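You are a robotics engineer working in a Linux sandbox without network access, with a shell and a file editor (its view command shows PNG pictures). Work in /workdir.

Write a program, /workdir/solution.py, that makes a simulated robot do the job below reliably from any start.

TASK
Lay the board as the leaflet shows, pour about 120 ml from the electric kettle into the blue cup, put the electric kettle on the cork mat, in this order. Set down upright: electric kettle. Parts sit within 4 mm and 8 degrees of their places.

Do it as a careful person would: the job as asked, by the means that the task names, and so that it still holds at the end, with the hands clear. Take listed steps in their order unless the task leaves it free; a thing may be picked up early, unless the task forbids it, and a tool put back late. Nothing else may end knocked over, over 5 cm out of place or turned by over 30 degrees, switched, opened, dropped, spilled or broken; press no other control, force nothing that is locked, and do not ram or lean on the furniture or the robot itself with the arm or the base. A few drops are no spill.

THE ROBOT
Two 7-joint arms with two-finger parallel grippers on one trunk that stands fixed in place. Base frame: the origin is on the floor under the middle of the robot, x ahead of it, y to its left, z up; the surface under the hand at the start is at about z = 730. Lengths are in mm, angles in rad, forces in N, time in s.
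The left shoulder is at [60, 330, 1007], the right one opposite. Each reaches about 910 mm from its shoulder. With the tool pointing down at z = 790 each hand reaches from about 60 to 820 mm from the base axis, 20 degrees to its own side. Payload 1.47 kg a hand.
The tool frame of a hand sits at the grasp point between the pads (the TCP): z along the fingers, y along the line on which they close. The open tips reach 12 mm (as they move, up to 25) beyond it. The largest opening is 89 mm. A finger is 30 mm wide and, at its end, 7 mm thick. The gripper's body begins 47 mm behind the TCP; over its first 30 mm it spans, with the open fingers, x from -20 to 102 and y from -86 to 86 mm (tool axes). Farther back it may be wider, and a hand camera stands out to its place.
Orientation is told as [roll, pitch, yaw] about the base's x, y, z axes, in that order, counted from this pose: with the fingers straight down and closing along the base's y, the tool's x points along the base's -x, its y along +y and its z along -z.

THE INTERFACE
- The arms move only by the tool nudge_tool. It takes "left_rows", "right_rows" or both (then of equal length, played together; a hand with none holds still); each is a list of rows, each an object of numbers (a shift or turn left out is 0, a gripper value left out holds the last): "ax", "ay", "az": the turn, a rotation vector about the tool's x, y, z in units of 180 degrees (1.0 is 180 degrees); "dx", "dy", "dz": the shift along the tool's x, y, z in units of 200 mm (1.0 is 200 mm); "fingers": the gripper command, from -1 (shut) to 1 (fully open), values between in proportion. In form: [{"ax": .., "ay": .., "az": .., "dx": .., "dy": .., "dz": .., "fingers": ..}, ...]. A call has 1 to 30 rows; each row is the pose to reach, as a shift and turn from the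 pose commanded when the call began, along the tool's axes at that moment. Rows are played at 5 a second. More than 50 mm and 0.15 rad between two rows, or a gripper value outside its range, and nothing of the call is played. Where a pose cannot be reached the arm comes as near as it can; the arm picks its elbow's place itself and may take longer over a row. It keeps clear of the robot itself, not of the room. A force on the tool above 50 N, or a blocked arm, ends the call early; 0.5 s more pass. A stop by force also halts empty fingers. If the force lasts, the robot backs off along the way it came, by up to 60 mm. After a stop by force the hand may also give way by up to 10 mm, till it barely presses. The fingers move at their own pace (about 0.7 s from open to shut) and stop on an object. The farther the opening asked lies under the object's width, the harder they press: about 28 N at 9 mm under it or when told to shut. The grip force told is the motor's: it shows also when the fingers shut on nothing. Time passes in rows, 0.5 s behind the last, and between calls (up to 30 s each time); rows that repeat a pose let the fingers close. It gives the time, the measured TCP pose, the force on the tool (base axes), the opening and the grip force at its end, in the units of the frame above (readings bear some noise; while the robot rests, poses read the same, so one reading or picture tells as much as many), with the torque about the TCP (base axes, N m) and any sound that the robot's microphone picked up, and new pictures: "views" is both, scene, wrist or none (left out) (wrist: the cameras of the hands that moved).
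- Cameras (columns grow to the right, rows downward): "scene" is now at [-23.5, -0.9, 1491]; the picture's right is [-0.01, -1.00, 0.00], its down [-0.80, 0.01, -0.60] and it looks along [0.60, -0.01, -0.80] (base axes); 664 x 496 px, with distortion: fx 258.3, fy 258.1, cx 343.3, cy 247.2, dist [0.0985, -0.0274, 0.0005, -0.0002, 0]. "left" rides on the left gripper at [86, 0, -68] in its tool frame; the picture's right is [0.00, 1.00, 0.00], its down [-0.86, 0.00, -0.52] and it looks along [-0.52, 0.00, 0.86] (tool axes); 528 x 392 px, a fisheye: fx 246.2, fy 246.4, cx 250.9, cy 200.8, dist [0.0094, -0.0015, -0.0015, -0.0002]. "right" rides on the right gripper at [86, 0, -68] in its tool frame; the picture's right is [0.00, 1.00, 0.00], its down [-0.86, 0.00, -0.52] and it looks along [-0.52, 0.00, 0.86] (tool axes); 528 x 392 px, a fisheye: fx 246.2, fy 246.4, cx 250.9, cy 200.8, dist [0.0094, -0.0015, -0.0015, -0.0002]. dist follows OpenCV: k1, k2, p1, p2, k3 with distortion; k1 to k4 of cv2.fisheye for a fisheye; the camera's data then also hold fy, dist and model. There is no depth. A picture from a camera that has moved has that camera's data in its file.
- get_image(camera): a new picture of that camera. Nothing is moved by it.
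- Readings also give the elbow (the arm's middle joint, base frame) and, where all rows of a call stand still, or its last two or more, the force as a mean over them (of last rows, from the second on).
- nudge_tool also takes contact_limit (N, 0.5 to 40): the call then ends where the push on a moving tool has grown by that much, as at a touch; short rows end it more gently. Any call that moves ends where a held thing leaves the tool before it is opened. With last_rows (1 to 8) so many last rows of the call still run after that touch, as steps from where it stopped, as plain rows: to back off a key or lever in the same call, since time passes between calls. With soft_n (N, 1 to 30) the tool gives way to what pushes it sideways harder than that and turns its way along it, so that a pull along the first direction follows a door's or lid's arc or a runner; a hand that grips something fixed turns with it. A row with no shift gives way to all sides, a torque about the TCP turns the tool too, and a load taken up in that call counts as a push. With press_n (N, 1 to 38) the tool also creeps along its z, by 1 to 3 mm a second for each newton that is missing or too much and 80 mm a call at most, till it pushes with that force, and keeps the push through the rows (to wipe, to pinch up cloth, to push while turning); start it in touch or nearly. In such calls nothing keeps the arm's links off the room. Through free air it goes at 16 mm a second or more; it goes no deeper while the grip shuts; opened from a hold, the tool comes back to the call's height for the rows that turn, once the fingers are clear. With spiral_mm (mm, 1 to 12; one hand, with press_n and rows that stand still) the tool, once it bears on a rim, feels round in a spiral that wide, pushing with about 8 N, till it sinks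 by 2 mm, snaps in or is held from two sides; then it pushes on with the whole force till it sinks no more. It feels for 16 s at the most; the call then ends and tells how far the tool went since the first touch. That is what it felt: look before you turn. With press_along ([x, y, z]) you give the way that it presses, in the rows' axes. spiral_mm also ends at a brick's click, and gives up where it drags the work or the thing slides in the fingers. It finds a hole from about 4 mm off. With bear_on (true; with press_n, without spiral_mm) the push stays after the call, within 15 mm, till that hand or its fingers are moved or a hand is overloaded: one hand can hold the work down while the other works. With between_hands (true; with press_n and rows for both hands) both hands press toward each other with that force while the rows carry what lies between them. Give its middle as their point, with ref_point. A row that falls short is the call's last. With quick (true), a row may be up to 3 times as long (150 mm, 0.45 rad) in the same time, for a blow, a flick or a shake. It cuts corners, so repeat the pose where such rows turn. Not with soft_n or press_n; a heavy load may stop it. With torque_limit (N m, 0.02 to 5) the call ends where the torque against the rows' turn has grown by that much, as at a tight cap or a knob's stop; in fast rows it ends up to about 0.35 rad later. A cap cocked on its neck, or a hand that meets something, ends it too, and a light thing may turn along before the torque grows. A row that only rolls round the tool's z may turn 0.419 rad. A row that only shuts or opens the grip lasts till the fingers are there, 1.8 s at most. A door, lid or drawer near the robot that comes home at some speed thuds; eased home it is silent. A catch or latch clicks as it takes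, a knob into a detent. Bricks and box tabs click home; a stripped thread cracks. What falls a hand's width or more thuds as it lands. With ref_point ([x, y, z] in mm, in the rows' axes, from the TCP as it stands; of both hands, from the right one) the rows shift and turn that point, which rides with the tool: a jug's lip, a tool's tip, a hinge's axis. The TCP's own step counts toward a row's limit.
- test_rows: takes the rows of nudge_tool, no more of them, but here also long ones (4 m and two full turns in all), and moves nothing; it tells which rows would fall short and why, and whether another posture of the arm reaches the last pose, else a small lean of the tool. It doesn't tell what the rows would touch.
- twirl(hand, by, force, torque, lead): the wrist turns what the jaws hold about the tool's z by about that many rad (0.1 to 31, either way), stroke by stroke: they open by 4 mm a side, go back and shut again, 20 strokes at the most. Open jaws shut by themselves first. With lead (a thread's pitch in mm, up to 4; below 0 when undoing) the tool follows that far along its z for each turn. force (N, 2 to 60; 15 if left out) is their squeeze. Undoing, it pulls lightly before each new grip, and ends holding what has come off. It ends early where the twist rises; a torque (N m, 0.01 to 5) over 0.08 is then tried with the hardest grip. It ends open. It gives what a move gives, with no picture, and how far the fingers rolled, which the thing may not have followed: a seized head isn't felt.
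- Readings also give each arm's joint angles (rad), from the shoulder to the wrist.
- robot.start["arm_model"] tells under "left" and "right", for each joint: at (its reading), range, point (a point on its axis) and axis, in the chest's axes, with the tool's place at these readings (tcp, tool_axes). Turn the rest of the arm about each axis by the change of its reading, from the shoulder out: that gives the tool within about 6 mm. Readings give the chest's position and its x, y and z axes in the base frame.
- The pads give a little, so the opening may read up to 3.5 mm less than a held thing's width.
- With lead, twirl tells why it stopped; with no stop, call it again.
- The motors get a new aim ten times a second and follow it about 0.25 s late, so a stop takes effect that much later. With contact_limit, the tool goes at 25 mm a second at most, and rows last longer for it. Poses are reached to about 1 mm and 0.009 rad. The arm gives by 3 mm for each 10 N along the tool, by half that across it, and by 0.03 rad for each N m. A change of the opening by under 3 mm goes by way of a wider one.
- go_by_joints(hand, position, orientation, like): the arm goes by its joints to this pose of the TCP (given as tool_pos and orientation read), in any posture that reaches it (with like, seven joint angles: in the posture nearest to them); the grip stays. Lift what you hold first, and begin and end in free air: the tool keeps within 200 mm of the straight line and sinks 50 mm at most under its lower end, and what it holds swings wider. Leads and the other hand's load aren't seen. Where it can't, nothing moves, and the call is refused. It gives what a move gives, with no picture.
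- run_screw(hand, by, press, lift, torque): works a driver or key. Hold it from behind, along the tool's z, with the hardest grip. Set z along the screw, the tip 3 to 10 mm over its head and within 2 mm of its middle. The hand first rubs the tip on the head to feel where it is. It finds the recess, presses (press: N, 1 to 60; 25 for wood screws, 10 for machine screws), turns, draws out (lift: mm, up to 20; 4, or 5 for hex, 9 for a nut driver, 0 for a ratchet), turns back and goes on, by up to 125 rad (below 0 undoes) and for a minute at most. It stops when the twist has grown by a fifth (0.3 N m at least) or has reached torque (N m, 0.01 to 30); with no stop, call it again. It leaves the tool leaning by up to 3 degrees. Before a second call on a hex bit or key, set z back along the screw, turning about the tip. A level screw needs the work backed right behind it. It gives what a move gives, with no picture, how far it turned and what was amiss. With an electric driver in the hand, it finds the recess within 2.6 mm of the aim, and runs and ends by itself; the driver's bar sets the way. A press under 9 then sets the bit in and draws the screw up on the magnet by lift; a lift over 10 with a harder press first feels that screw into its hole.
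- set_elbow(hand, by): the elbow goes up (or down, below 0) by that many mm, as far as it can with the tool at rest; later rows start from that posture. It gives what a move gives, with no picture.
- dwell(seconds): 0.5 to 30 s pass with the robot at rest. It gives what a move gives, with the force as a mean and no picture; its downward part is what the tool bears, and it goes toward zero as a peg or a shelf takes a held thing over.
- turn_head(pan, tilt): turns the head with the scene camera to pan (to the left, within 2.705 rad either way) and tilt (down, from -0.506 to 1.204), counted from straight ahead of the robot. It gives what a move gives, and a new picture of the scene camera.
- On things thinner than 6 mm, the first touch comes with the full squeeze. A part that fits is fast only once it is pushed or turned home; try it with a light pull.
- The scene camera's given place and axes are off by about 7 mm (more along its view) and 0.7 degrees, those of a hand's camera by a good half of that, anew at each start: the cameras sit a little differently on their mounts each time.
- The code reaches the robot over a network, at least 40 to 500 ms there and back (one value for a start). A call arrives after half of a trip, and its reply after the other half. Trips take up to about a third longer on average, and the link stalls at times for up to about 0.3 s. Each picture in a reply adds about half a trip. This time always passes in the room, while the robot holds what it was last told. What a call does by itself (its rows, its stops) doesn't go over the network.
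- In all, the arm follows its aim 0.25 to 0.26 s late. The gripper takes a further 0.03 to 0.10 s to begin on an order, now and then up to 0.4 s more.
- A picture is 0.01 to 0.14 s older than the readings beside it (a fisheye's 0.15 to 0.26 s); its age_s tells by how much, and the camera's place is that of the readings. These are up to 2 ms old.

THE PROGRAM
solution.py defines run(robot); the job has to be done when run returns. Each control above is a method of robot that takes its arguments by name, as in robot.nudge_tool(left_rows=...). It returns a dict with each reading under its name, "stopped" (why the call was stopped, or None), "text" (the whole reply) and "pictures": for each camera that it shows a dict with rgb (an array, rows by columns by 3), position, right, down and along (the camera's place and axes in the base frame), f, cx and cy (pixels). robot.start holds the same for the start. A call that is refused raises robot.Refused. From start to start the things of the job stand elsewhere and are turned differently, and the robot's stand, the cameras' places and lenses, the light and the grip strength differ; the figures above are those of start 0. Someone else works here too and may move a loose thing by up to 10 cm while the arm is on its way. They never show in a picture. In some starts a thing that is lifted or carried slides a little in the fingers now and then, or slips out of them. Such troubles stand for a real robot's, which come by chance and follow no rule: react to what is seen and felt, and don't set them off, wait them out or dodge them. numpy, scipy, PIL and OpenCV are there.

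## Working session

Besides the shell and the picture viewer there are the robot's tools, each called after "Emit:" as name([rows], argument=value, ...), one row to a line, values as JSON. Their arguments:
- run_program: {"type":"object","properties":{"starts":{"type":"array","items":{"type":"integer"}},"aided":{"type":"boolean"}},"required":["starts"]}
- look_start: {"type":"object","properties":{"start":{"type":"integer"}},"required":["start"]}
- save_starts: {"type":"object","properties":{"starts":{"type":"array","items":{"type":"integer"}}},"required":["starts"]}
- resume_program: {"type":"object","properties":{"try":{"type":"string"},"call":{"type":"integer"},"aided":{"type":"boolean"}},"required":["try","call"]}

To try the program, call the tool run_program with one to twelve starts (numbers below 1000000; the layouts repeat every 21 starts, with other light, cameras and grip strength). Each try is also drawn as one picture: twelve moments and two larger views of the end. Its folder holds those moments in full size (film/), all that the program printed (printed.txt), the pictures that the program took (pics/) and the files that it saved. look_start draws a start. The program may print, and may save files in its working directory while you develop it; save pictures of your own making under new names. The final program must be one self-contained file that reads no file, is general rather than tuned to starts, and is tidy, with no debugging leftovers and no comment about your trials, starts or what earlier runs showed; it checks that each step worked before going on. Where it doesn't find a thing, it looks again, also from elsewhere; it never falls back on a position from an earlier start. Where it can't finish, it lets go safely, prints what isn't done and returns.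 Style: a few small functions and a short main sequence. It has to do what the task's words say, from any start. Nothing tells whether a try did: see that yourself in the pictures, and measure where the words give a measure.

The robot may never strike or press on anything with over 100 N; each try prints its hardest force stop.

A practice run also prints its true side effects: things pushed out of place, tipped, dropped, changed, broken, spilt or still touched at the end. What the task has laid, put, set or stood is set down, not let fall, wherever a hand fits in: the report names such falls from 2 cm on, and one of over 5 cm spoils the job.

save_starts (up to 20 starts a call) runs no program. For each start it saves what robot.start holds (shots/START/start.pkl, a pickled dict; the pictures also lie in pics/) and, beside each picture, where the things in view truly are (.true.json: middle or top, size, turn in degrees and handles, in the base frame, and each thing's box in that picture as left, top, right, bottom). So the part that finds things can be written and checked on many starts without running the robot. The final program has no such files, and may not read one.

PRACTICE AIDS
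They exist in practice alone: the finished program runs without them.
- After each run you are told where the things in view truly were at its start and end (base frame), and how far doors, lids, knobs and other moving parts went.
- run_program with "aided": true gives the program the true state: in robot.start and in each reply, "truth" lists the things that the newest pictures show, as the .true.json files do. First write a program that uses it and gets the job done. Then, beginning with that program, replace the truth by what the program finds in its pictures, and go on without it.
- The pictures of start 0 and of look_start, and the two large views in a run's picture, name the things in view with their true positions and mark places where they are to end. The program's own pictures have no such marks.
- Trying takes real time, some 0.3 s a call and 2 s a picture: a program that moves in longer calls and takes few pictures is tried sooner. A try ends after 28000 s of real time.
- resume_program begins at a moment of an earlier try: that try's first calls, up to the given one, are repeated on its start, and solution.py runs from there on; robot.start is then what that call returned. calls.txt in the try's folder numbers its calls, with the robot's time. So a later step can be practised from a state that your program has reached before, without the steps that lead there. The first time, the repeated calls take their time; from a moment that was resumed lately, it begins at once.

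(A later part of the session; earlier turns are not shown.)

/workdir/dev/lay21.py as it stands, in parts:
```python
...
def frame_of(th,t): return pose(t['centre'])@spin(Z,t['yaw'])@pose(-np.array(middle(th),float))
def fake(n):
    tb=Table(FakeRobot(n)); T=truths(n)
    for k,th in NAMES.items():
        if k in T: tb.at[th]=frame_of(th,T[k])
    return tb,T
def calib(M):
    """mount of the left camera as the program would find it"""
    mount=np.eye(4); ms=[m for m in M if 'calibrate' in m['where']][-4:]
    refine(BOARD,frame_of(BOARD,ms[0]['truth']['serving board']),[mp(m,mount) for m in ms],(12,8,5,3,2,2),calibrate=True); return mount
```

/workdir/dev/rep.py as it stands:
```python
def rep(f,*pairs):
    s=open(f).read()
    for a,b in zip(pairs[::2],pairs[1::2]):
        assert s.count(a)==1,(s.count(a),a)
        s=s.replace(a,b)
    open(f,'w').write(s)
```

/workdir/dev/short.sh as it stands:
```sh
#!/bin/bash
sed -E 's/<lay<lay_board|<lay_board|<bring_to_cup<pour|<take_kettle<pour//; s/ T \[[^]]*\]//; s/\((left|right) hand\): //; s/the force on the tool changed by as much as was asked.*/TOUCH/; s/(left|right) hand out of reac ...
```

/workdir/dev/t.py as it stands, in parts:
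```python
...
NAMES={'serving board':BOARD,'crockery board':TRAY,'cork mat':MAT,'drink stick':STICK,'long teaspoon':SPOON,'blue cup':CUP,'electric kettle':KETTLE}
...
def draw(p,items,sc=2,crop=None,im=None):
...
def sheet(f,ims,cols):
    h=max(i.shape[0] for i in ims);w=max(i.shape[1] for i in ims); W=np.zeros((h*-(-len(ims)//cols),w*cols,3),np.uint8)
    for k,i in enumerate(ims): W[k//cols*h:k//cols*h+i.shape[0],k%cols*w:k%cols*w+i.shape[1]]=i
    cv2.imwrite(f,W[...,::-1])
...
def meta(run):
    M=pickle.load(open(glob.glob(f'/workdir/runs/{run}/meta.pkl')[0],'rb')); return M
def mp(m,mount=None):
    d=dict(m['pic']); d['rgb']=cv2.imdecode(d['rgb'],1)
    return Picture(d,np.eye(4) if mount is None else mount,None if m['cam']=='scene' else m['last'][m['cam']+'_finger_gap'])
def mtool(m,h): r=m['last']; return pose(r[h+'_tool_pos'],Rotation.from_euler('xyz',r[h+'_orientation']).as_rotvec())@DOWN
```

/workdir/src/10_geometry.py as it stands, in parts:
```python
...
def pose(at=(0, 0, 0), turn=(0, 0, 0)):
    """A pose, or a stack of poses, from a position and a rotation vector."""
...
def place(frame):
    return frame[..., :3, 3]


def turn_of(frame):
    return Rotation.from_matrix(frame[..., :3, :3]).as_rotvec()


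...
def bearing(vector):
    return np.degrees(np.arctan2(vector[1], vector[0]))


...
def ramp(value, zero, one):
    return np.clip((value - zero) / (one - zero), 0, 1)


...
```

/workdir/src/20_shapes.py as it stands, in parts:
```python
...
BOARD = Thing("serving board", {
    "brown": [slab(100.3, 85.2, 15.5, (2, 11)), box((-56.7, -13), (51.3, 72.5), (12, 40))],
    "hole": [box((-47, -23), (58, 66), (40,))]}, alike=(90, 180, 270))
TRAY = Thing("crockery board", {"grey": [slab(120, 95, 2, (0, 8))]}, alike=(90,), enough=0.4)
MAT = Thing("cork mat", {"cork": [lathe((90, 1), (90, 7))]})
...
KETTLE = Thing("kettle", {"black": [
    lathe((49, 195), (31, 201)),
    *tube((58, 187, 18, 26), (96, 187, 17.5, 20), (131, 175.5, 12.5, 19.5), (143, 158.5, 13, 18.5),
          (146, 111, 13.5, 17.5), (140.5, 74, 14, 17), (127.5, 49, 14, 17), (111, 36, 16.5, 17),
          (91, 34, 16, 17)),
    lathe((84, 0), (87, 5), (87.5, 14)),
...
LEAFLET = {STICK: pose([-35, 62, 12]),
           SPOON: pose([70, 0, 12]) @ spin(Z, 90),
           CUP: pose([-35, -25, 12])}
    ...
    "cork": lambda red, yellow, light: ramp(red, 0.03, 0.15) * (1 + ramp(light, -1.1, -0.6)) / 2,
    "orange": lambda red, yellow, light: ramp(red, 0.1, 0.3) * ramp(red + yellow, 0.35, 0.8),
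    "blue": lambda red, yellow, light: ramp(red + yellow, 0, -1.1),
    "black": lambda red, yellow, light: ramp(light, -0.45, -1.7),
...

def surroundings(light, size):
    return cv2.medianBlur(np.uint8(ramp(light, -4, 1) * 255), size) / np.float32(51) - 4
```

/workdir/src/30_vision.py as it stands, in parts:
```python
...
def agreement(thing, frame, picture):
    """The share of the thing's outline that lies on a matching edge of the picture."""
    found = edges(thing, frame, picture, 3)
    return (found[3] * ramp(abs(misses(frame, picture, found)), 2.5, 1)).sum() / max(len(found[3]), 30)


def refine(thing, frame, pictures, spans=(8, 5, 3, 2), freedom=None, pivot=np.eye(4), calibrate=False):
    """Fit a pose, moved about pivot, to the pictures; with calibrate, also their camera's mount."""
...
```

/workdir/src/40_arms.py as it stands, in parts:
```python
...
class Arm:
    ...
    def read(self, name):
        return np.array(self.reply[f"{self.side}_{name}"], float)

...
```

```bash
cd /workdir && cat dev/t.py dev/lay21.py dev/rep.py lg.sh ca.sh dev/moves.py dev/pourlog.py; ls runs; nproc
```

```text
import glob,pickle,json,time,sys,os
for f in sorted(glob.glob('/workdir/src/*.py')): exec(compile(open(f).read(),f,'exec'))
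np.set_printoptions(precision=2,suppress=True,linewidth=200)
NAMES={'serving board':BOARD,'crockery board':TRAY,'cork mat':MAT,'drink stick':STICK,'long teaspoon':SPOON,'blue cup':CUP,'electric kettle':KETTLE}
def topic(r,c=None,mount=None,gap=89):
    c=c or list(r['pictures'])[0]; m=np.eye(4) if mount is None else mount
    if c=='scene': return Picture(r['pictures'][c],m)
    return Picture(r['pictures'][c],m,gap)
def lp(f,mount=None,gap=89): return topic(pickle.load(open(f,'rb')),None,mount,gap)
def middle(th): return {KETTLE:[36.5,0,101.5],CUP:[15,0,36],STICK:[0,0,52.5],SPOON:[0,0,7.3],BOARD:[0,0,20],MAT:[0,0,4],TRAY:[0,0,18]}[th]
def err(th,T,t):
    y=wrapped(bearing(T[:3,0])-t['yaw'])
    if th in (STICK,TRAY): y=wrapped(2*y)/2
    if th is MAT: y=0
    return np.r_[apply(T,middle(th))-t['centre'],y,np.degrees(np.arccos(min(1,T[2,2])))-t['tilt']]
def draw(p,items,sc=2,crop=None,im=None):
    im=cv2.resize(np.uint8(255*(p.rgb/255)**.7) if im is None else im,None,fx=sc,fy=sc,interpolation=cv2.INTER_CUBIC)
    im[cv2.resize(p.clear,im.shape[1::-1])<.5,2]=120; allp=[]
    for th,T in items:
        for pcs in th.pieces.values():
            u=p.pixels(apply(T,outline(pcs,apply(inv(T),place(p.camera)))[0])); allp.append(u)
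            for x,y in np.int32(np.round((u+.5)*sc-.5)):
                if 0<=x<im.shape[1] and 0<=y<im.shape[0]: im[y,x]=(0,255,0)
    if crop:
        u=np.vstack(allp); c=(u.min(0)+u.max(0))/2*sc; im=cv2.getRectSubPix(im,(crop,crop),(int(c[0])+.5,int(c[1])+.5))
    return im
def sheet(f,ims,cols):
    h=max(i.shape[0] for i in ims);w=max(i.shape[1] for i in ims); W=np.zeros((h*-(-len(ims)//cols),w*cols,3),np.uint8)
    for k,i in enumerate(ims): W[k//cols*h:k//cols*h+i.shape[0],k%cols*w:k%cols*w+i.shape[1]]=i
    cv2.imwrite(f,W[...,::-1])
def gray(m): return np.uint8(np.dstack([m]*3)*255)
def meta(run):
    M=pickle.load(open(glob.glob(f'/workdir/runs/{run}/meta.pkl')[0],'rb')); return M
def mp(m,mount=None):
    d=dict(m['pic']); d['rgb']=cv2.imdecode(d['rgb'],1)
    return Picture(d,np.eye(4) if mount is None else mount,None if m['cam']=='scene' else m['last'][m['cam']+'_finger_gap'])
def mtool(m,h): r=m['last']; return pose(r[h+'_tool_pos'],Rotation.from_euler('xyz',r[h+'_orientation']).as_rotvec())@DOWN
exec(open('/workdir/dev/t.py').read())
class FakeRobot:
    class Refused(Exception): pass
    def __init__(s,n): s.start=pickle.load(open(f'/workdir/shots/{n}/start.pkl','rb'))
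def truths(n):
    T={}
    for f in glob.glob(f'/workdir/shots/{n}/pics/*.true.json'):
        j=json.load(open(f))
        for t in (j if isinstance(j,list) else j.get('things') or j.get('truth')): T[t['name']]=t
    return T
def frame_of(th,t): return pose(t['centre'])@spin(Z,t['yaw'])@pose(-np.array(middle(th),float))
def fake(n):
    tb=Table(FakeRobot(n)); T=truths(n)
    for k,th in NAMES.items():
        if k in T: tb.at[th]=frame_of(th,T[k])
    return tb,T
def calib(M):
    """mount of the left camera as the program would find it"""
    mount=np.eye(4); ms=[m for m in M if 'calibrate' in m['where']][-4:]
    refine(BOARD,frame_of(BOARD,ms[0]['truth']['serving board']),[mp(m,mount) for m in ms],(12,8,5,3,2,2),calibrate=True); return mount
def rep(f,*pairs):
    s=open(f).read()
    for a,b in zip(pairs[::2],pairs[1::2]):
        assert s.count(a)==1,(s.count(a),a)
        s=s.replace(a,b)
    open(f,'w').write(s)
#!/bin/bash
# lg.sh run-glob [grep-pattern] [width]
for R in /workdir/runs/$1; do echo "== $(basename $R)"; grep -v '^[0-9/]* \. ' $R/log.txt | grep -E "${2:-.}" | /workdir/dev/short.sh ${3:-150}; done
#!/bin/bash
# ca.sh run from to [width]: all log lines of those calls
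awk -F/ -v a=$2 -v b=$3 '$1+0>=a && $1+0<=b' /workdir/runs/$1/log.txt | /workdir/dev/short.sh ${4:-130}
exec(open('/workdir/dev/t.py').read())
M=meta(sys.argv[1]); o={}
for i,m in enumerate(M):
    for n,t in m['truth'].items():
        k=np.r_[t['centre'],t.get('yaw',0),t.get('tilt',0)]
        if 'kettle' not in n and n in o and abs(k-o[n]).max()>2.5: print(i,m['call'],n,np.int32(o[n]),np.int32(k))
        o[n]=k
import sys,re,glob
for f in sorted(sum([glob.glob(f'/workdir/runs/{g}/log.txt') for g in sys.argv[1:]],[])):
    out=[];w=None
    for l in open(f):
        m=re.search(r' water ([\d.]+) tilt ([\d.]+)',l)
        if m: w=m.groups()
        m=re.search(r'hold kettle q ([\d.]+) \[(.*?)\]',l)
        if m and w:
            e=list(map(float,m[2].split())); out.append('%d°%s:%d/%d'%(float(w[1]),'' if float(w[0])==0 else '(%d)'%float(w[0]),round(sum(x*x for x in e[:3])**.5),round(e[4])))
    print(f.split('/')[-2],' '.join(out))
003_start0
004_start15
004_start19
004_start2
004_start6
004_start7
005_start7
006_start7
007_start1
008_start7
009_start7
010_start1
011_start1
012_start0
012_start17
012_start3
012_start6
013_start4
013_start7
013_start9
014_start10
014_start2
014_start7
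015_start0
016_start1
016_start15
016_start19
017_start1
018_start11
018_start12
018_start13
018_start14
018_start16
018_start19
2
```

View /workdir/start0/pics/000_scene.png

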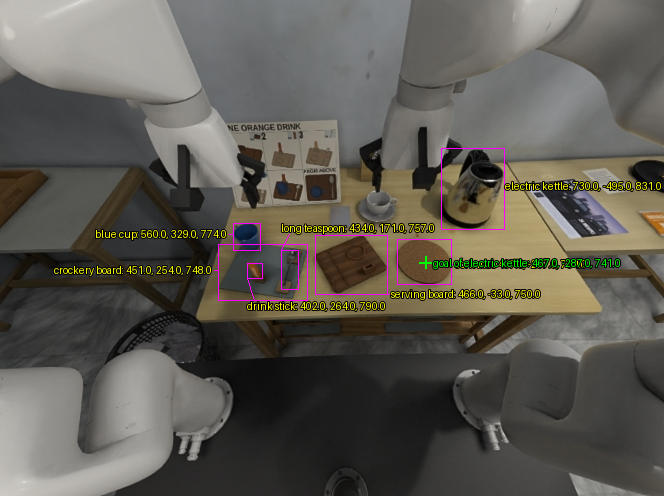

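```bash
cd /workdir && ./lg.sh '018_start19' 'grasp|headings|handle costs|turning|test_rows|inhand' 230 | head -40; ./lg.sh '018_start16' 'grasp |inhand' 200 | head; ./lg.sh '01[68]_start*' 'headings' 230 | cut -c1-200 | head -40
```

```text
== 018_start19
20/43 grasp drink stick 24 7.679102216532441 8.472786730469313 [0. 1. -0.2]
32/60 inhand drink stick [0.6 -0.3 0.6 -0.9 0.2]
37/70 inhand drink stick [-0.3 -0.3 0.3 -0.7 0.5]
64/119 grasp teaspoon 8 8.483803831911784 0.0 [-0. 0. -1.]
78/136 inhand teaspoon [-1.2 0.2 0.4 0.8 0.4]
82/146 inhand teaspoon [-1.3 -0.4 0.4 0.5 -0.7]
121/228 grasp blue cup 44 1.5581761783940453 13.7 [1. -0. -0.2]
133/248 inhand blue cup [-1.3 -14.6 -5.9 -131.2 1.]
137/258 inhand blue cup [-14.7 3.9 1. -64.4 0.6]
160/298 handle costs [inf inf]
160/298 turning 137.16164225209616 137.16164225209616 1.3811980635047547 [0. 0. -1.] -1.0 0.0
184/361 handle costs [12.4 6.]
184/361 headings [30.3 28.6 28.6 36.7 40.4 37.5 30. 20.8 18.4 16.4 13.9 8.9] [0. 0. 0. 0. 0. 0. 0. 18.2 18.2 18.2 18.2 24.9]
197/390 headings [29.8 22.5 24.9 36.4 46.1 44.7 34.1 28.7 24.4 27.7 35.7 42.] [0. 0. 0. 0. 0. 0. 0. 18.2 18.2 18.2 18.2 24.9]
198/390 ! test_rows ['every row is in reach']
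284/484 ! test_rows ["right hand would fall short: row 3, 4, 5, 6, 7, 8, 9, 10, 11 (row 3: the arm would meet the robot's body; short by 20.0 mm and 0.07 rad; another postu"]
285/484 ! test_rows ["right hand would fall short: row 3, 4, 5, 6, 7, 8, 9, 10, 11 (row 3: the arm would meet the robot's body; short by 24.0 mm and 0.105 rad; another post"]
286/484 ! test_rows ["right hand would fall short: row 4, 5, 6, 7, 8, 9, 10, 11 (row 4: the arm would meet the robot's body; short by 42.0 mm and 0.14 rad; another posture "]
287/484 ! test_rows ["right hand would fall short: row 3, 4, 5, 6, 7, 8, 9, 10, 11 (row 3: the arm would meet the robot's body; short by 27.0 mm and 0.157 rad; another post"]
288/484 ! test_rows ["right hand would fall short: row 3, 4, 5, 6, 7, 8, 9, 10, 11 (row 3: the arm would meet the robot's body; short by 8.0 mm and 0.017 rad; another postu"]
289/484 ! test_rows ["right hand would fall short: row 3, 4, 5, 6, 7, 8, 9, 10, 11 (row 3: the arm would meet the robot's body; short by 28.0 mm and 0.175 rad; another post"]
290/484 ! test_rows ["right hand would fall short: row 4, 5, 6, 7, 8, 9, 10, 11 (row 4: the arm would meet the robot's body; short by 17.0 mm and 0.035 rad; another posture"]
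292/489 ! test_rows ["right hand would fall short: row 3, 4, 5, 6, 7, 8, 9, 10, 11 (row 3: the arm would meet the robot's body; short by 20.0 mm and 0.07 rad; another postu"]
293/489 ! test_rows ["right hand would fall short: row 3, 4, 5, 6, 7, 8, 9, 10, 11 (row 3: the arm would meet the robot's body; short by 24.0 mm and 0.105 rad; another post"]
294/489 ! test_rows ["right hand would fall short: row 4, 5, 6, 7, 8, 9, 10, 11 (row 4: the arm would meet the robot's body; short by 42.0 mm and 0.14 rad; another posture "]
295/489 ! test_rows ["right hand would fall short: row 3, 4, 5, 6, 7, 8, 9, 10, 11 (row 3: the arm would meet the robot's body; short by 27.0 mm and 0.157 rad; another post"]
296/489 ! test_rows ["right hand would fall short: row 3, 4, 5, 6, 7, 8, 9, 10, 11 (row 3: the arm would meet the robot's body; short by 8.0 mm and 0.017 rad; another postu"]
297/489 ! test_rows ["right hand would fall short: row 3, 4, 5, 6, 7, 8, 9, 10, 11 (row 3: the arm would meet the robot's body; short by 28.0 mm and 0.175 rad; another post"]
298/489 ! test_rows ["right hand would fall short: row 4, 5, 6, 7, 8, 9, 10, 11 (row 4: the arm would meet the robot's body; short by 17.0 mm and 0.035 rad; another posture"]
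== 018_start16
20/46 grasp drink stick 36 0.8361292376490124 4.50528555064957 [-0. -1. -0.2]
34/66 inhand drink stick [-1.3 -0.3 -1.3 -0.6 0.3]
38/72 inhand drink stick [0.1 -0.6 -1.1 -0.5 0.2]
66/120 grasp teaspoon 8 5.203620357731423 0.0 [0. 0. -1.]
79/139 inhand teaspoon [-0.6 0.3 -0.3 0.2 0.2]
101/177 grasp teaspoon 8 5.7085589514682775 0.0 [0. 0. -1.]
112/194 inhand teaspoon [-0.4 -0.3 -0.1 0. -3.7]
== 016_start1
146/279 headings [13.4 13.4 15.2 15.5 14.2 15.8 15.6 13.4 9. 4.4 3.5 3.5 3.5 3.5 5.6 11.7] [0. 0. 0. 0. 0. 0. 0. 0. 0. 0. 0. 16.6 19.1 19.8 19.8 19.8] -50
158/308 headings [17.5 23.4 28. 35.5 41.4 38.2 28. 16.1 10.7 10.9 12.5 14.4 15.7 16.7 214.4 241.] [0. 0. 0. 0. 0. 0. 0. 0. 0. 0. 0. 16.6 19.1 19.8 19.8 19.8] -70
192/357 headings [18. 23.2 27.5 34.8 41.1 34.8 27.8 16.1 8.7 7.1 7. 7. 7.3 7.4 216.9 245.6] [0. 0. 0. 0. 0. 0. 0. 0. 0. 0. 0. 16.6 19.1 19.8 19.8 19.8] -60
== 016_start15
159/283 headings [95.9 72.2 53.1 40. 37.7 44.4 42.5 49.5 40.1 25.6 19.2 15.2 15.4 11.5 5.8 3.6] [0. 0. 0. 0. 0. 0. 0. 0. 0. 0. 0. 0. 0. 11.6 11.6 0.] 0
171/308 headings [532. 535.2 533.2 472.8 416.9 373.1 166.2 87.2 44.1 30.3 21.8 16.3 15.2 11.8 6.9 3.1] [0. 0. 0. 0. 0. 0. 0. 0. 0. 0. 0. 0. 0. 11.6 11.6 0.] 0
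== 016_start19
== 018_start11
145/270 headings [31.7 31.1 34.8 34.7 38.4 32.7 24.9 18.3 13.9 12.2 9. 5.7] [0. 0. 0. 0. 15.1 17.8 17.8 17.8 19.6 23.2 28.6 29.8]
156/294 headings [39.8 43.1 42.7 39. 40.4 32.7 23.7 18. 21.3 28.4 37.1 42.3] [0. 0. 0. 0. 15.1 17.8 17.8 17.8 19.6 23.2 28.6 29.8]
== 018_start12
172/356 headings [22.9 22.9 16.3 10.6 10.3 8. 8. 8. 8. 8. 8. 8.] [18. 22. 24.2 26.7 30. 30. 30. 28.8 30. 30. 30. 30.]
184/386 headings [138.2 43.5 27.2 18.3 11.9 6.7 2.7 1.1 0.4 0.2 0.1 3.6] [18. 22. 24.2 26.7 30. 30. 30. 28.8 30. 30. 30. 30.]
205/419 headings [136.9 43.1 26.9 17.9 11.5 6.2 2.4 0.5 0.1 0.1 0.1 3.5] [18. 22. 24.2 26.7 30. 30. 30. 28.8 30. 30. 30. 30.]
208/420 headings [67. 48. 34.5 25. 20.4 19.6 12. 5.6 2.8 2.3 1.4 0.3] [18. 22. 23.4 26.5 30. 30. 30. 25.7 22.1 25.1 28.6 21.6]
== 018_start13
186/338 headings [11.2 11.2 11.5 16. 13.6 13.4 10.2 6.3 6.3 6.3 6.3 6.3] [30. 29.9 26.1 22.6 21.2 17. 17. 24.8 28.8 29.9 29.9 29.9]
199/368 headings [79.8 56.3 40.4 29.7 22.4 16.4 10.6 5.4 2.5 1.4 0.6 10.6] [30. 29.9 26.1 22.6 21.2 17. 17. 24.8 28.8 29.9 29.9 29.9]
== 018_start14
246/465 headings [36.3 39.5 52.7 56.9 37.9 25.9 17.7 14.6 10.6 10.6 10.6 10.6] [18.5 18.5 0. 0. 0. 0. 0. 0. 22.3 28.7 29.8 30.]
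257/493 headings [278.5 198.3 136.7 78.5 38.7 27.3 17.7 14.2 9.8 5.5 3.1 4.6] [18.5 18.5 0. 0. 0. 0. 0. 0. 22.3 28.7 29.8 30.]
== 018_start16
== 018_start19
184/361 headings [30.3 28.6 28.6 36.7 40.4 37.5 30. 20.8 18.4 16.4 13.9 8.9] [0. 0. 0. 0. 0. 0. 0. 18.2 18.2 18.2 18.2 24.9]
197/390 headings [29.8 22.5 24.9 36.4 46.1 44.7 34.1 28.7 24.4 27.7 35.7 42.] [0. 0. 0. 0. 0. 0. 0. 18.2 18.2 18.2 18.2 24.9]
```

```bash
cd /workdir && cat dev/post.py dev/short.sh; cat > /tmp/a.py <<'E'
exec(open('/workdir/dev/lay21.py').read())
for n in range(21):
    tb,T=fake(n)
    print(n,*[f"{th.name.split()[-1][:3]} {np.int32(place(tb.at[th])[:2])} {round(bearing(tb.at[th][:3,0]))}" for th in (BOARD,MAT,KETTLE,TRAY) if th in tb.at])
E
python3 /tmp/a.py
```

```text
exec(open('/workdir/dev/lay21.py').read())
tb,T=fake(1); M=meta(sys.argv[1]); h=sys.argv[2]; L=getattr(tb,h).linkage
for i in map(int,sys.argv[3:]):
    l=M[i]['last']; j=np.array(l[h+'_joint angles']); P=L.forward(j[None])[1][0]
    print(i,M[i]['call'],M[i]['where'][12:30],j,'elbow',np.int32(l[h+'_elbow']),'w',np.int32(P[4]),np.int32(P[6]),'tcp',np.int32(l[h+'_tool_pos']))
#!/bin/bash
sed -E 's/<lay<lay_board|<lay_board|<bring_to_cup<pour|<take_kettle<pour//; s/ T \[[^]]*\]//; s/\((left|right) hand\): //; s/the force on the tool changed by as much as was asked.*/TOUCH/; s/(left|right) hand out of reach, approached as far as the arm can/OOR/; s/\[ +/[/g; s/ +\]/]/g' | awk '{$1=$1};1' | cut -c1-${1:-150}
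0 boa [466 -33] 116 mat [ 467 -287] 84 ket [ 693 -491] -6 boa [451 254] -101
1 boa [448  48] -88 mat [ 379 -207] 73 ket [ 689 -447] -119 boa [393 316] -90
2 boa [354 -79] 144 mat [ 349 -404] 67 ket [ 660 -437] -50 boa [387 199] -83
3 boa [490   9] 99 mat [ 452 -306] 151 ket [ 800 -385] 105 boa [427 304] -77
4 boa [393 -37] -174 mat [ 420 -324] -52 ket [ 669 -463] -4 boa [425 202] -91
5 boa [399 -81] 167 mat [ 461 -377] 22 ket [ 775 -359] -101 boa [327 245] -74
6 boa [411  57] -177 mat [ 457 -323] 53 ket [ 752 -433] 70 boa [377 371] -90
7 boa [395  11] 122 mat [ 312 -258] -17 ket [ 597 -312] -85 boa [361 290] -85
8 boa [407  96] -167 mat [ 445 -201] -59 ket [ 714 -356] 71 boa [401 359] -90
9 boa [367  -1] -156 mat [ 370 -283] -61 ket [ 626 -390] 29 boa [331 299] -92
10 boa [450 -29] -89 mat [ 387 -272] -157 ket [ 691 -393] -87 boa [427 264] -93
11 boa [380 -33] -101 mat [ 359 -389] 135 ket [ 627 -490] -89 boa [406 249] -97
12 boa [448  51] -176 mat [ 420 -311] -79 ket [ 686 -363] 73
13 boa [367  74] 146 mat [ 424 -289] -11 ket [ 749 -199] -96 boa [380 368] -94
14 boa [435 -82] 69 mat [ 470 -364] -164 ket [ 767 -410] -39 boa [455 222] -90
15 boa [350  26] -24 mat [ 409 -296] -18 ket [ 725 -396] -88 boa [318 303] -86
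16 boa [395  59] -23 mat [ 478 -235] 91 ket [ 752 -289] 76 boa [336 319] -94
17 boa [399 -24] 30 mat [ 510 -318] 23 ket [ 757 -463] 13 boa [418 294] -86
18 boa [416  68] -170 mat [ 497 -259] 101 ket [ 779 -325] 42 boa [427 359] -115
19 boa [365 -17] -72 mat [ 393 -299] -175 ket [ 724 -452] 108 boa [330 295] -99
20 boa [475 102] 16 mat [ 446 -206] 18 ket [ 701 -294] 70 boa [518 390] -82
```

```bash
cd /workdir && cat > /tmp/e.py <<'E'
exec(open('/workdir/dev/rep.py').read())
rep('src/20_shapes.py','''    "orange": lambda red, yellow, light: ramp(red, 0.1, 0.3) * ramp(red + yellow, 0.35, 0.8),
''','''    "orange": lambda red, yellow, light: np.maximum(
        ramp(red, 0.1, 0.3) * ramp(red + yellow, 0.35, 0.8),
        ramp(red, 0.1, 0.22) * ramp(surroundings(red, 61), 0.21, 0.09)),
''','''def surroundings(light, size):
    return cv2.medianBlur(np.uint8(ramp(light, -4, 1) * 255), size)''','''def surroundings(tone, size):
    return cv2.medianBlur(np.uint8(ramp(tone, -4, 1) * 255), size)''')
E
python3 /tmp/e.py; cat > /tmp/a.py <<'E'
exec(open('/workdir/dev/lay21.py').read())
import re
for run in ['016_start1','016_start15','018_start11','018_start12','018_start13','018_start14','018_start16','018_start19']:
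    M=meta(run); mount=calib(M)
    for i,m in enumerate(M):
        if 'set_in_place' not in m['where'] or m['cam']!='left': continue
        tool=mtool(m,'left'); g=m['last']['left_finger_gap']
        for nm,th in NAMES.items():
            if th not in LEAFLET or nm not in m['truth']: continue
            t=m['truth'][nm]
            if norm(t['centre']-place(tool))>45 or t['tilt']>12: continue
            T=frame_of(th,t); p=mp(m,mount); hold=inv(T)@tool; out=[]
            for d in ([0,0,0,0,0,0],[0,0,5,0,0,0],[4,0,0,0,0,0],[0,0,0,0,.1,0]):
                s=tool@pose(d[:3],d[3:])@inv(hold)
                f,q=refine(th,s,[p],(16,10,6,3,2),(1,0.1,1,0,0.5,0),inv(s)@tool)
                e=inv(T)@f; out.append('%s %.0f q%.2f'%(np.round(place(e),1),np.degrees(norm(turn_of(e))),q))
            print(run[4:],i,nm[-5:],'a%.2f'%agreement(th,T,p),' | '.join(out))
E
python3 /tmp/a.py | sed -E 's/\[ +/[/g; s/ +/ /g' | head -60
```

```text
start1 10 stick a0.13 [15.2 -0.4 0.8] 3 q0.11 | [15.7 -0.4 -4.5] 4 q0.10 | [12.5 -0.6 0.4] 2 q0.11 | [18. -0.5 1.7] 8 q0.09
start1 11 stick a0.52 [15.2 -0.4 -6.8] 12 q0.59 | [14.1 -0.4 -9.1] 11 q0.60 | [15.3 -0.5 -5.1] 12 q0.60 | [17.8 -0.5 -4.1] 16 q0.55
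start1 21 spoon a0.59 [-1.6 0.1 1. ] 1 q0.74 | [-1.6 0.1 1.1] 1 q0.74 | [-1.6 0.1 1. ] 1 q0.74 | [-1.6 0.1 1. ] 1 q0.74
start1 22 spoon a0.56 [-1. -0.4 1.1] 1 q0.87 | [-0.9 -0.4 1.1] 1 q0.87 | [-0.9 -0.4 1.1] 1 q0.87 | [-0.9 -0.4 1.1] 1 q0.87
start1 32 e cup a0.16 [0.2 -0.5 1.7] 2 q0.48 | [0.2 -0.5 1.6] 2 q0.48 | [0.3 -0.5 1.6] 2 q0.49 | [0.1 -0.5 1.7] 2 q0.48
start1 33 e cup a0.31 [-0.8 -0.8 2.1] 1 q0.54 | [-0.8 -0.9 2.1] 1 q0.54 | [-0.8 -0.9 2.1] 1 q0.54 | [-0.8 -0.9 2. ] 1 q0.54
start15 10 stick a0.07 [8.5 1.2 -1.1] 2 q0.11 | [7.8 1.1 -4.9] 2 q0.10 | [6.6 1.1 0.1] 1 q0.11 | [10.9 1.2 0.9] 7 q0.10
start15 11 stick a0.22 [8.8 1.1 -8.5] 8 q0.56 | [6.8 1.2 -11. ] 8 q0.50 | [12.4 1.1 -7.9] 9 q0.49 | [12.9 1.1 -6.4] 13 q0.53
start15 21 spoon a0.10 [-2.8 1.9 4.3] 6 q0.82 | [-2.9 2. 4.3] 6 q0.83 | [-2.8 1.9 4.1] 6 q0.83 | [-2.9 2. 4.3] 6 q0.83
start15 22 spoon a0.19 [-0.5 1.4 0.1] 0 q0.74 | [-0.6 1.4 0. ] 0 q0.75 | [-0.6 1.4 0.1] 0 q0.74 | [-0.5 1.4 0.1] 0 q0.74
start15 39 e cup a0.29 [-0.7 0.3 1.4] 1 q0.88 | [-0.7 0.3 1.4] 1 q0.89 | [-0.7 0.4 1.4] 1 q0.89 | [-0.7 0.4 1.4] 1 q0.90
start11 10 stick a0.10 [17.8 -0.2 1.4] 4 q0.12 | [18. -0.2 -4.6] 4 q0.09 | [16. -0.3 0.2] 2 q0.11 | [21.1 -0.3 2. ] 9 q0.11
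start11 11 stick a0.52 [0.9 0.7 -4.1] 3 q0.87 | [-0.8 0.7 -6.7] 4 q0.88 | [-0. 0.7 -4.8] 5 q0.89 | [5. 0.8 -3.2] 5 q0.76
start11 21 spoon a0.58 [-0.9 -0. 1. ] 1 q0.65 | [-0.9 -0. 1. ] 1 q0.65 | [-0.9 -0. 1. ] 1 q0.65 | [-0.9 -0. 1. ] 1 q0.65
start11 22 spoon a0.65 [-0.7 -0.4 1.3] 1 q0.79 | [-0.7 -0.4 1.3] 1 q0.79 | [-0.7 -0.4 1.3] 1 q0.79 | [-0.7 -0.4 1.3] 1 q0.79
start11 32 e cup a0.32 [-0.4 -1.1 1.6] 2 q0.58 | [-0.3 -1.1 1.6] 2 q0.58 | [-0.3 -1.1 1.6] 2 q0.58 | [-0.3 -1.1 1.6] 2 q0.58
start11 33 e cup a0.26 [0.2 -1.6 1.8] 2 q0.84 | [0.2 -1.6 1.8] 2 q0.83 | [0.2 -1.6 1.7] 2 q0.84 | [0.3 -1.6 1.7] 2 q0.84
start12 10 stick a0.05 [-34.5 1.7 -13.9] 6 q0.02 | [-26.1 1.3 -15.5] 6 q0.04 | [-16.4 0.7 -1.5] 3 q0.07 | [-42.1 2.1 -10.5] 11 q0.02
start12 11 stick a0.67 [-12.2 1. -12.3] 7 q0.49 | [-9.6 1. -16.1] 3 q0.53 | [-8.6 1. -13.6] 2 q0.54 | [-12.9 0.9 -10.1] 9 q0.49
start12 21 spoon a0.63 [-1. 0.7 -0.3] 8 q0.76 | [-0.1 0.7 4.4] 3 q0.77 | [-0.1 0.7 4.3] 3 q0.77 | [-0.1 0.7 4.3] 3 q0.77
start12 22 spoon a0.86 [-0.3 0.1 2.9] 3 q0.95 | [-0.4 0.1 2.8] 3 q0.93 | [-0.3 0.1 2.9] 3 q0.95 | [-0.3 0.1 2.8] 3 q0.95
start12 32 e cup a0.51 [-0.4 0.3 1.3] 1 q0.69 | [-0.4 0.3 1.3] 1 q0.69 | [-0.4 0.3 1.3] 1 q0.69 | [-0.4 0.3 1.3] 1 q0.69
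start12 33 e cup a0.64 [-0.4 0.8 0.9] 1 q0.83 | [-0.5 0.8 0.9] 1 q0.83 | [-0.5 0.8 0.9] 1 q0.84 | [-0.4 0.8 0.8] 1 q0.83
start13 10 stick a0.07 [-16.2 -0.6 4.1] 4 q0.08 | [-22.3 -0.3 -4.4] 5 q0.06 | [-21.4 -0.2 0.6] 3 q0.08 | [-25.1 -0.3 2.6] 9 q0.08
start13 11 stick a0.54 [0.4 -0.9 -5.1] 2 q0.87 | [-0.2 -0.9 -6.7] 1 q0.82 | [-2.4 -0.9 -3.3] 2 q0.81 | [-4.6 -0.9 -2.3] 7 q0.76
start13 21 spoon a0.29 [-0.4 1. 0.8] 1 q0.79 | [-0.5 1. 0.7] 1 q0.79 | [-0.5 1. 0.7] 1 q0.79 | [-0.5 1. 0.7] 1 q0.79
start13 22 spoon a0.39 [-1.6 1. 0.5] 3 q0.79 | [-1.7 1. 0.3] 3 q0.80 | [-1.6 1. 0.4] 3 q0.80 | [-1.6 1. 0.3] 3 q0.79
start13 32 e cup a0.40 [0.2 0.4 1.6] 0 q0.78 | [0.2 0.4 1.6] 0 q0.79 | [0.1 0.4 1.6] 0 q0.79 | [0.2 0.4 1.6] 0 q0.78
start13 42 e cup a0.35 [0.2 1. 1.4] 1 q0.80 | [0.2 1. 1.4] 1 q0.79 | [0.3 0.9 1.5] 1 q0.80 | [0.2 1. 1.4] 1 q0.80
start13 43 e cup a0.44 [-0.7 0.2 1.7] 1 q0.80 | [-0.7 0.3 1.6] 1 q0.80 | [-0.7 0.3 1.7] 1 q0.80 | [-0.7 0.3 1.7] 1 q0.80
start14 16 stick a0.16 [30.3 2. -7.3] 5 q0.03 | [7.5 -0. -7.3] 2 q0.13 | [6.3 -0.1 -0.1] 1 q0.17 | [13.2 0.1 -4.2] 7 q0.16
start14 17 stick a0.32 [15.6 -1. -11.5] 12 q0.51 | [14.4 -1.1 -15.6] 11 q0.51 | [14.9 -1. -13.1] 11 q0.53 | [17.4 -1. -12.6] 15 q0.53
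start14 27 spoon a0.73 [-1. 0.2 1.1] 2 q0.79 | [-1. 0.2 1.1] 2 q0.79 | [-1. 0.2 1. ] 2 q0.79 | [-1. 0.2 1.1] 2 q0.80
start14 28 spoon a0.48 [-0.4 -0.7 0.3] 1 q0.84 | [-0.4 -0.7 0.3] 1 q0.84 | [-0.4 -0.7 0.3] 1 q0.84 | [-0.4 -0.7 0.2] 1 q0.83
start14 38 e cup a0.34 [-0.5 1. 1.6] 0 q0.49 | [-0.5 1. 1.6] 0 q0.49 | [-0.5 1. 1.6] 0 q0.50 | [-0.5 1. 1.6] 0 q0.49
start14 39 e cup a0.65 [-0.4 0.1 1.3] 1 q0.90 | [-0.5 0.1 1.3] 1 q0.90 | [-0.4 0.2 1.3] 1 q0.90 | [-0.4 0.1 1.3] 1 q0.90
start16 10 stick a0.71 [-0.2 -4.7 -0.5] 2 q0.85 | [-0.2 -4.7 -0.5] 2 q0.85 | [-0.2 -4.7 -0.5] 2 q0.85 | [-0.2 -4.7 -0.5] 2 q0.85
start16 11 stick a0.44 [-0.5 7.8 -2.4] 5 q0.97 | [-0.5 7.9 -2.4] 5 q0.98 | [-0.5 7.8 -2.4] 5 q0.98 | [-0.5 7.8 -2.4] 5 q0.98
start16 21 spoon a0.69 [-1.6 0.4 5. ] 4 q0.78 | [-1.6 0.4 5. ] 4 q0.80 | [-1.4 0.4 5.4] 4 q0.81 | [-1.6 0.4 5.1] 4 q0.79
start16 31 spoon a0.76 [-0.6 -0.3 1.3] 2 q0.81 | [-0.5 -0.3 1.6] 2 q0.84 | [-0.5 -0.3 1.4] 2 q0.81 | [-1.2 -0.3 -3.1] 7 q0.85
start19 10 stick a0.50 [-0.6 -7.6 2.7] 5 q0.85 | [-0.6 -7.6 2.8] 5 q0.85 | [-0.6 -7.6 2.8] 5 q0.85 | [-0.6 -7.6 2.8] 5 q0.85
start19 11 stick a0.69 [-0.5 7.8 -1.1] 6 q0.97 | [-0.6 -0.9 -1.2] 1 q1.00 | [-0.5 7.8 -1.1] 6 q0.97 | [-0.6 -0.9 -1.2] 1 q1.00
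start19 21 spoon a0.52 [-0.8 -0.6 3. ] 5 q0.78 | [-0.8 -0.6 3. ] 5 q0.78 | [-0.8 -0.6 3.1] 5 q0.78 | [-0.8 -0.6 3. ] 5 q0.78
start19 22 spoon a0.27 [-0.6 -1. 0.8] 0 q0.71 | [-0.6 -1. 0.7] 0 q0.71 | [-0.6 -1. 0.7] 0 q0.71 | [-0.6 -1. 0.8] 0 q0.72
start19 39 e cup a0.73 [1. -7.8 -1. ] 10 q0.77 | [1.1 -8.1 -1.3] 10 q0.80 | [1. -8. -1.2] 10 q0.79 | [1.1 -8.1 -1.3] 10 q0.80
```

```bash
cd /workdir && ./ca.sh 018_start19 119 150 150 | head -50; cat > /tmp/a.py <<'E'
exec(open('/workdir/dev/lay21.py').read())
M=meta('018_start19'); mount=calib(M)
ims=[]
for i in range(33,42):
    m=M[i]; t=m['truth']['blue cup']; print(i,m['call'],m['where'][:30],t['centre'],t['yaw'],t['tilt'])
    ims.append(draw(mp(m,mount),[],1)[:392,:528])
sheet('/tmp/a.png',ims,3)
E
python3 /tmp/a.py
```

```text
120/228 . nu l [558.4 321.8 872.7] F [-0.3 -0.6 1.] g 88.8 0.0 circle<find
121/228 search blue cup pic 35 q 0.73 [-2.1 -14.8 -6.2 -126.1 0.] find
121/228 grasp blue cup 44 1.5581761783940453 13.7 [1. -0. -0.2]
122/235 . nu l [556.6 322.6 949.5] F [0.3 0. -1.2] g 88.8 0.1 travel<seize
123/236 . go l [532.5 320.4 950.3] F [-0.4 0.3 0.6] g 88.8 0.0 travel<seize
124/238 . nu l [533.5 320. 872.1] F [0.3 -0.5 -0.6] g 88.8 0.1 travel<seize
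125/239 . nu l [530.5 319.7 853.9] F [0. 0.4 0.7] g 88.8 0.0 seize
126/239 refine blue cup pic 36 q 0.78 [-5.9 -16.1 -11. -157.6 3.1] seize
127/242 . nu l [523. 316. 803.7] F [0.7 -0.6 0.2] g 88.8 0.0 seize
128/242 refine blue cup pic 37 q 0.65 [-4.2 -15.7 -7.7 -124.5 0.5] seize
128/242 settle blue cup pic 37 q 0.71 [-2.1 -14.7 -6.4 -127.8 0.6] seize
129/244 . nu l [522.8 316.1 798.4] F [0.5 -0.5 0.7] g 88.8 0.0 seize
130/245 . nu l [519.9 314.5 776.5] F [-0.4 -0.4 -0.8] g 88.8 0.0 seize
131/246 . nu l [519.1 314.7 773.9] F [0.7 -0.3 -0.3] g 88.8 0.0 move_exactly<seize
132/248 . nu l [519.2 315. 774.1] F [0. 0.4 0.2] g 78.3 27.8 grip<seize
133/248 inhand blue cup [-1.3 -14.6 -5.9 -131.2 1.]
134/250 . nu l [519. 315.7 815.4] F [0.1 -0.8 -2.1] g 78.3 27.9 set_in_place
135/256 . nu l [336.2 12.2 867.8] F [0.3 0.1 -2.5] g 78.3 27.6 carry<set_in_place
136/258 ! nu l [337.2 12.2 852.6] F [-0.6 0. -0.2] g 78.3 27.9 set_in_place row 4 TOUCH
137/258 inhand blue cup [-14.7 3.9 1. -64.4 0.6]
137/258 refine serving board pic 39 q 0.00 [0.8 0.2 0. -0.5 0.] track<set_in_place
137/258 search serving board pic 39 q 0.23 [17.5 -272.2 0. 40.2 0.] track<set_in_place
138/260 search serving board pic 40 q 0.61 [-8.4 1.4 0. -179.7 0.] survey<track<set_in_place
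139/263 ! nu l [340.8 11.8 842.4] F [0. 0.4 3.4] g 78.3 28.0 move_exactly<set_in_place row 9 the force on the tool passed its limit at 57 N (the readi
140/264 ! nu l [340.2 11.8 842.3] F [0.6 0.5 1.1] g 78.3 27.5 set_in_place row 3 TOUCH
141/266 ! nu l [340.5 11.8 843.4] F [0.8 -0.3 3.6] g 88.7 0.1 grip<let_go<set_in_place ['stops so far: 1, the hardest at 57 N']
142/268 ! nu l [386.2 65.5 867.] F [-0.8 0.6 0.] g 88.7 0.2 let_go<set_in_place ['stops so far: 1, the hardest at 57 N']
143/269 ! nu l [386. 66.1 950.4] F [-0.6 0.2 0.2] g 88.7 0.1 travel<circle<circle_board<first_misplaced<lay ['stops so far: 1, the hardest at 57 N']
144/271 ! go l [376. -15.3 949.9] F [0.5 0.2 0.3] g 88.7 0.1 travel<circle<circle_board<first_misplaced ['stops so far: 1, the hardest at 57 N']
145/272 ! nu l [374.9 -14.8 907.8] F [-0.5 0.8 0.5] g 88.7 0.1 travel<circle<circle_board<first_misplaced<lay ['stops so far: 1, the hardest at 57 N']
147/276 ! nu l [365.3 -8.4 909.1] F [0.4 0.5 0.6] g 88.7 0.0 circle<circle_board<first_misplaced ['stops so far: 1, the hardest at 57 N']
149/279 ! nu l [358. -18.8 908.6] F [-0.2 0. 0.4] g 88.7 0.0 circle<circle_board<first_misplaced ['stops so far: 1, the hardest at 57 N']
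33 117 look<_look2<circle<find<lay<la [508.0, 331.0, 758.0] 73.0 84
34 119 look<_look2<circle<find<lay<la [508.0, 331.0, 758.0] 73.0 84
35 121 look<_look2<circle<find<lay<la [508.0, 331.0, 758.0] 73.0 84
36 126 look<_look2<seize<lay<lay_boar [508.0, 331.0, 758.0] 73.0 84
37 128 look<_look2<seize<lay<lay_boar [508.0, 331.0, 758.0] 73.0 84
38 133 look<_look2<set_in_place<lay<l [507.0, 331.0, 758.0] 73.0 84
39 137 look<_look2<set_in_place<lay<l [338.0, -7.0, 836.0] -68.0 0
40 138 survey<track<set_in_place<lay< [338.0, -7.0, 836.0] -68.0 0
41 146 look<_look2<circle<circle_boar [337.0, -3.0, 778.0] -73.0 0
```

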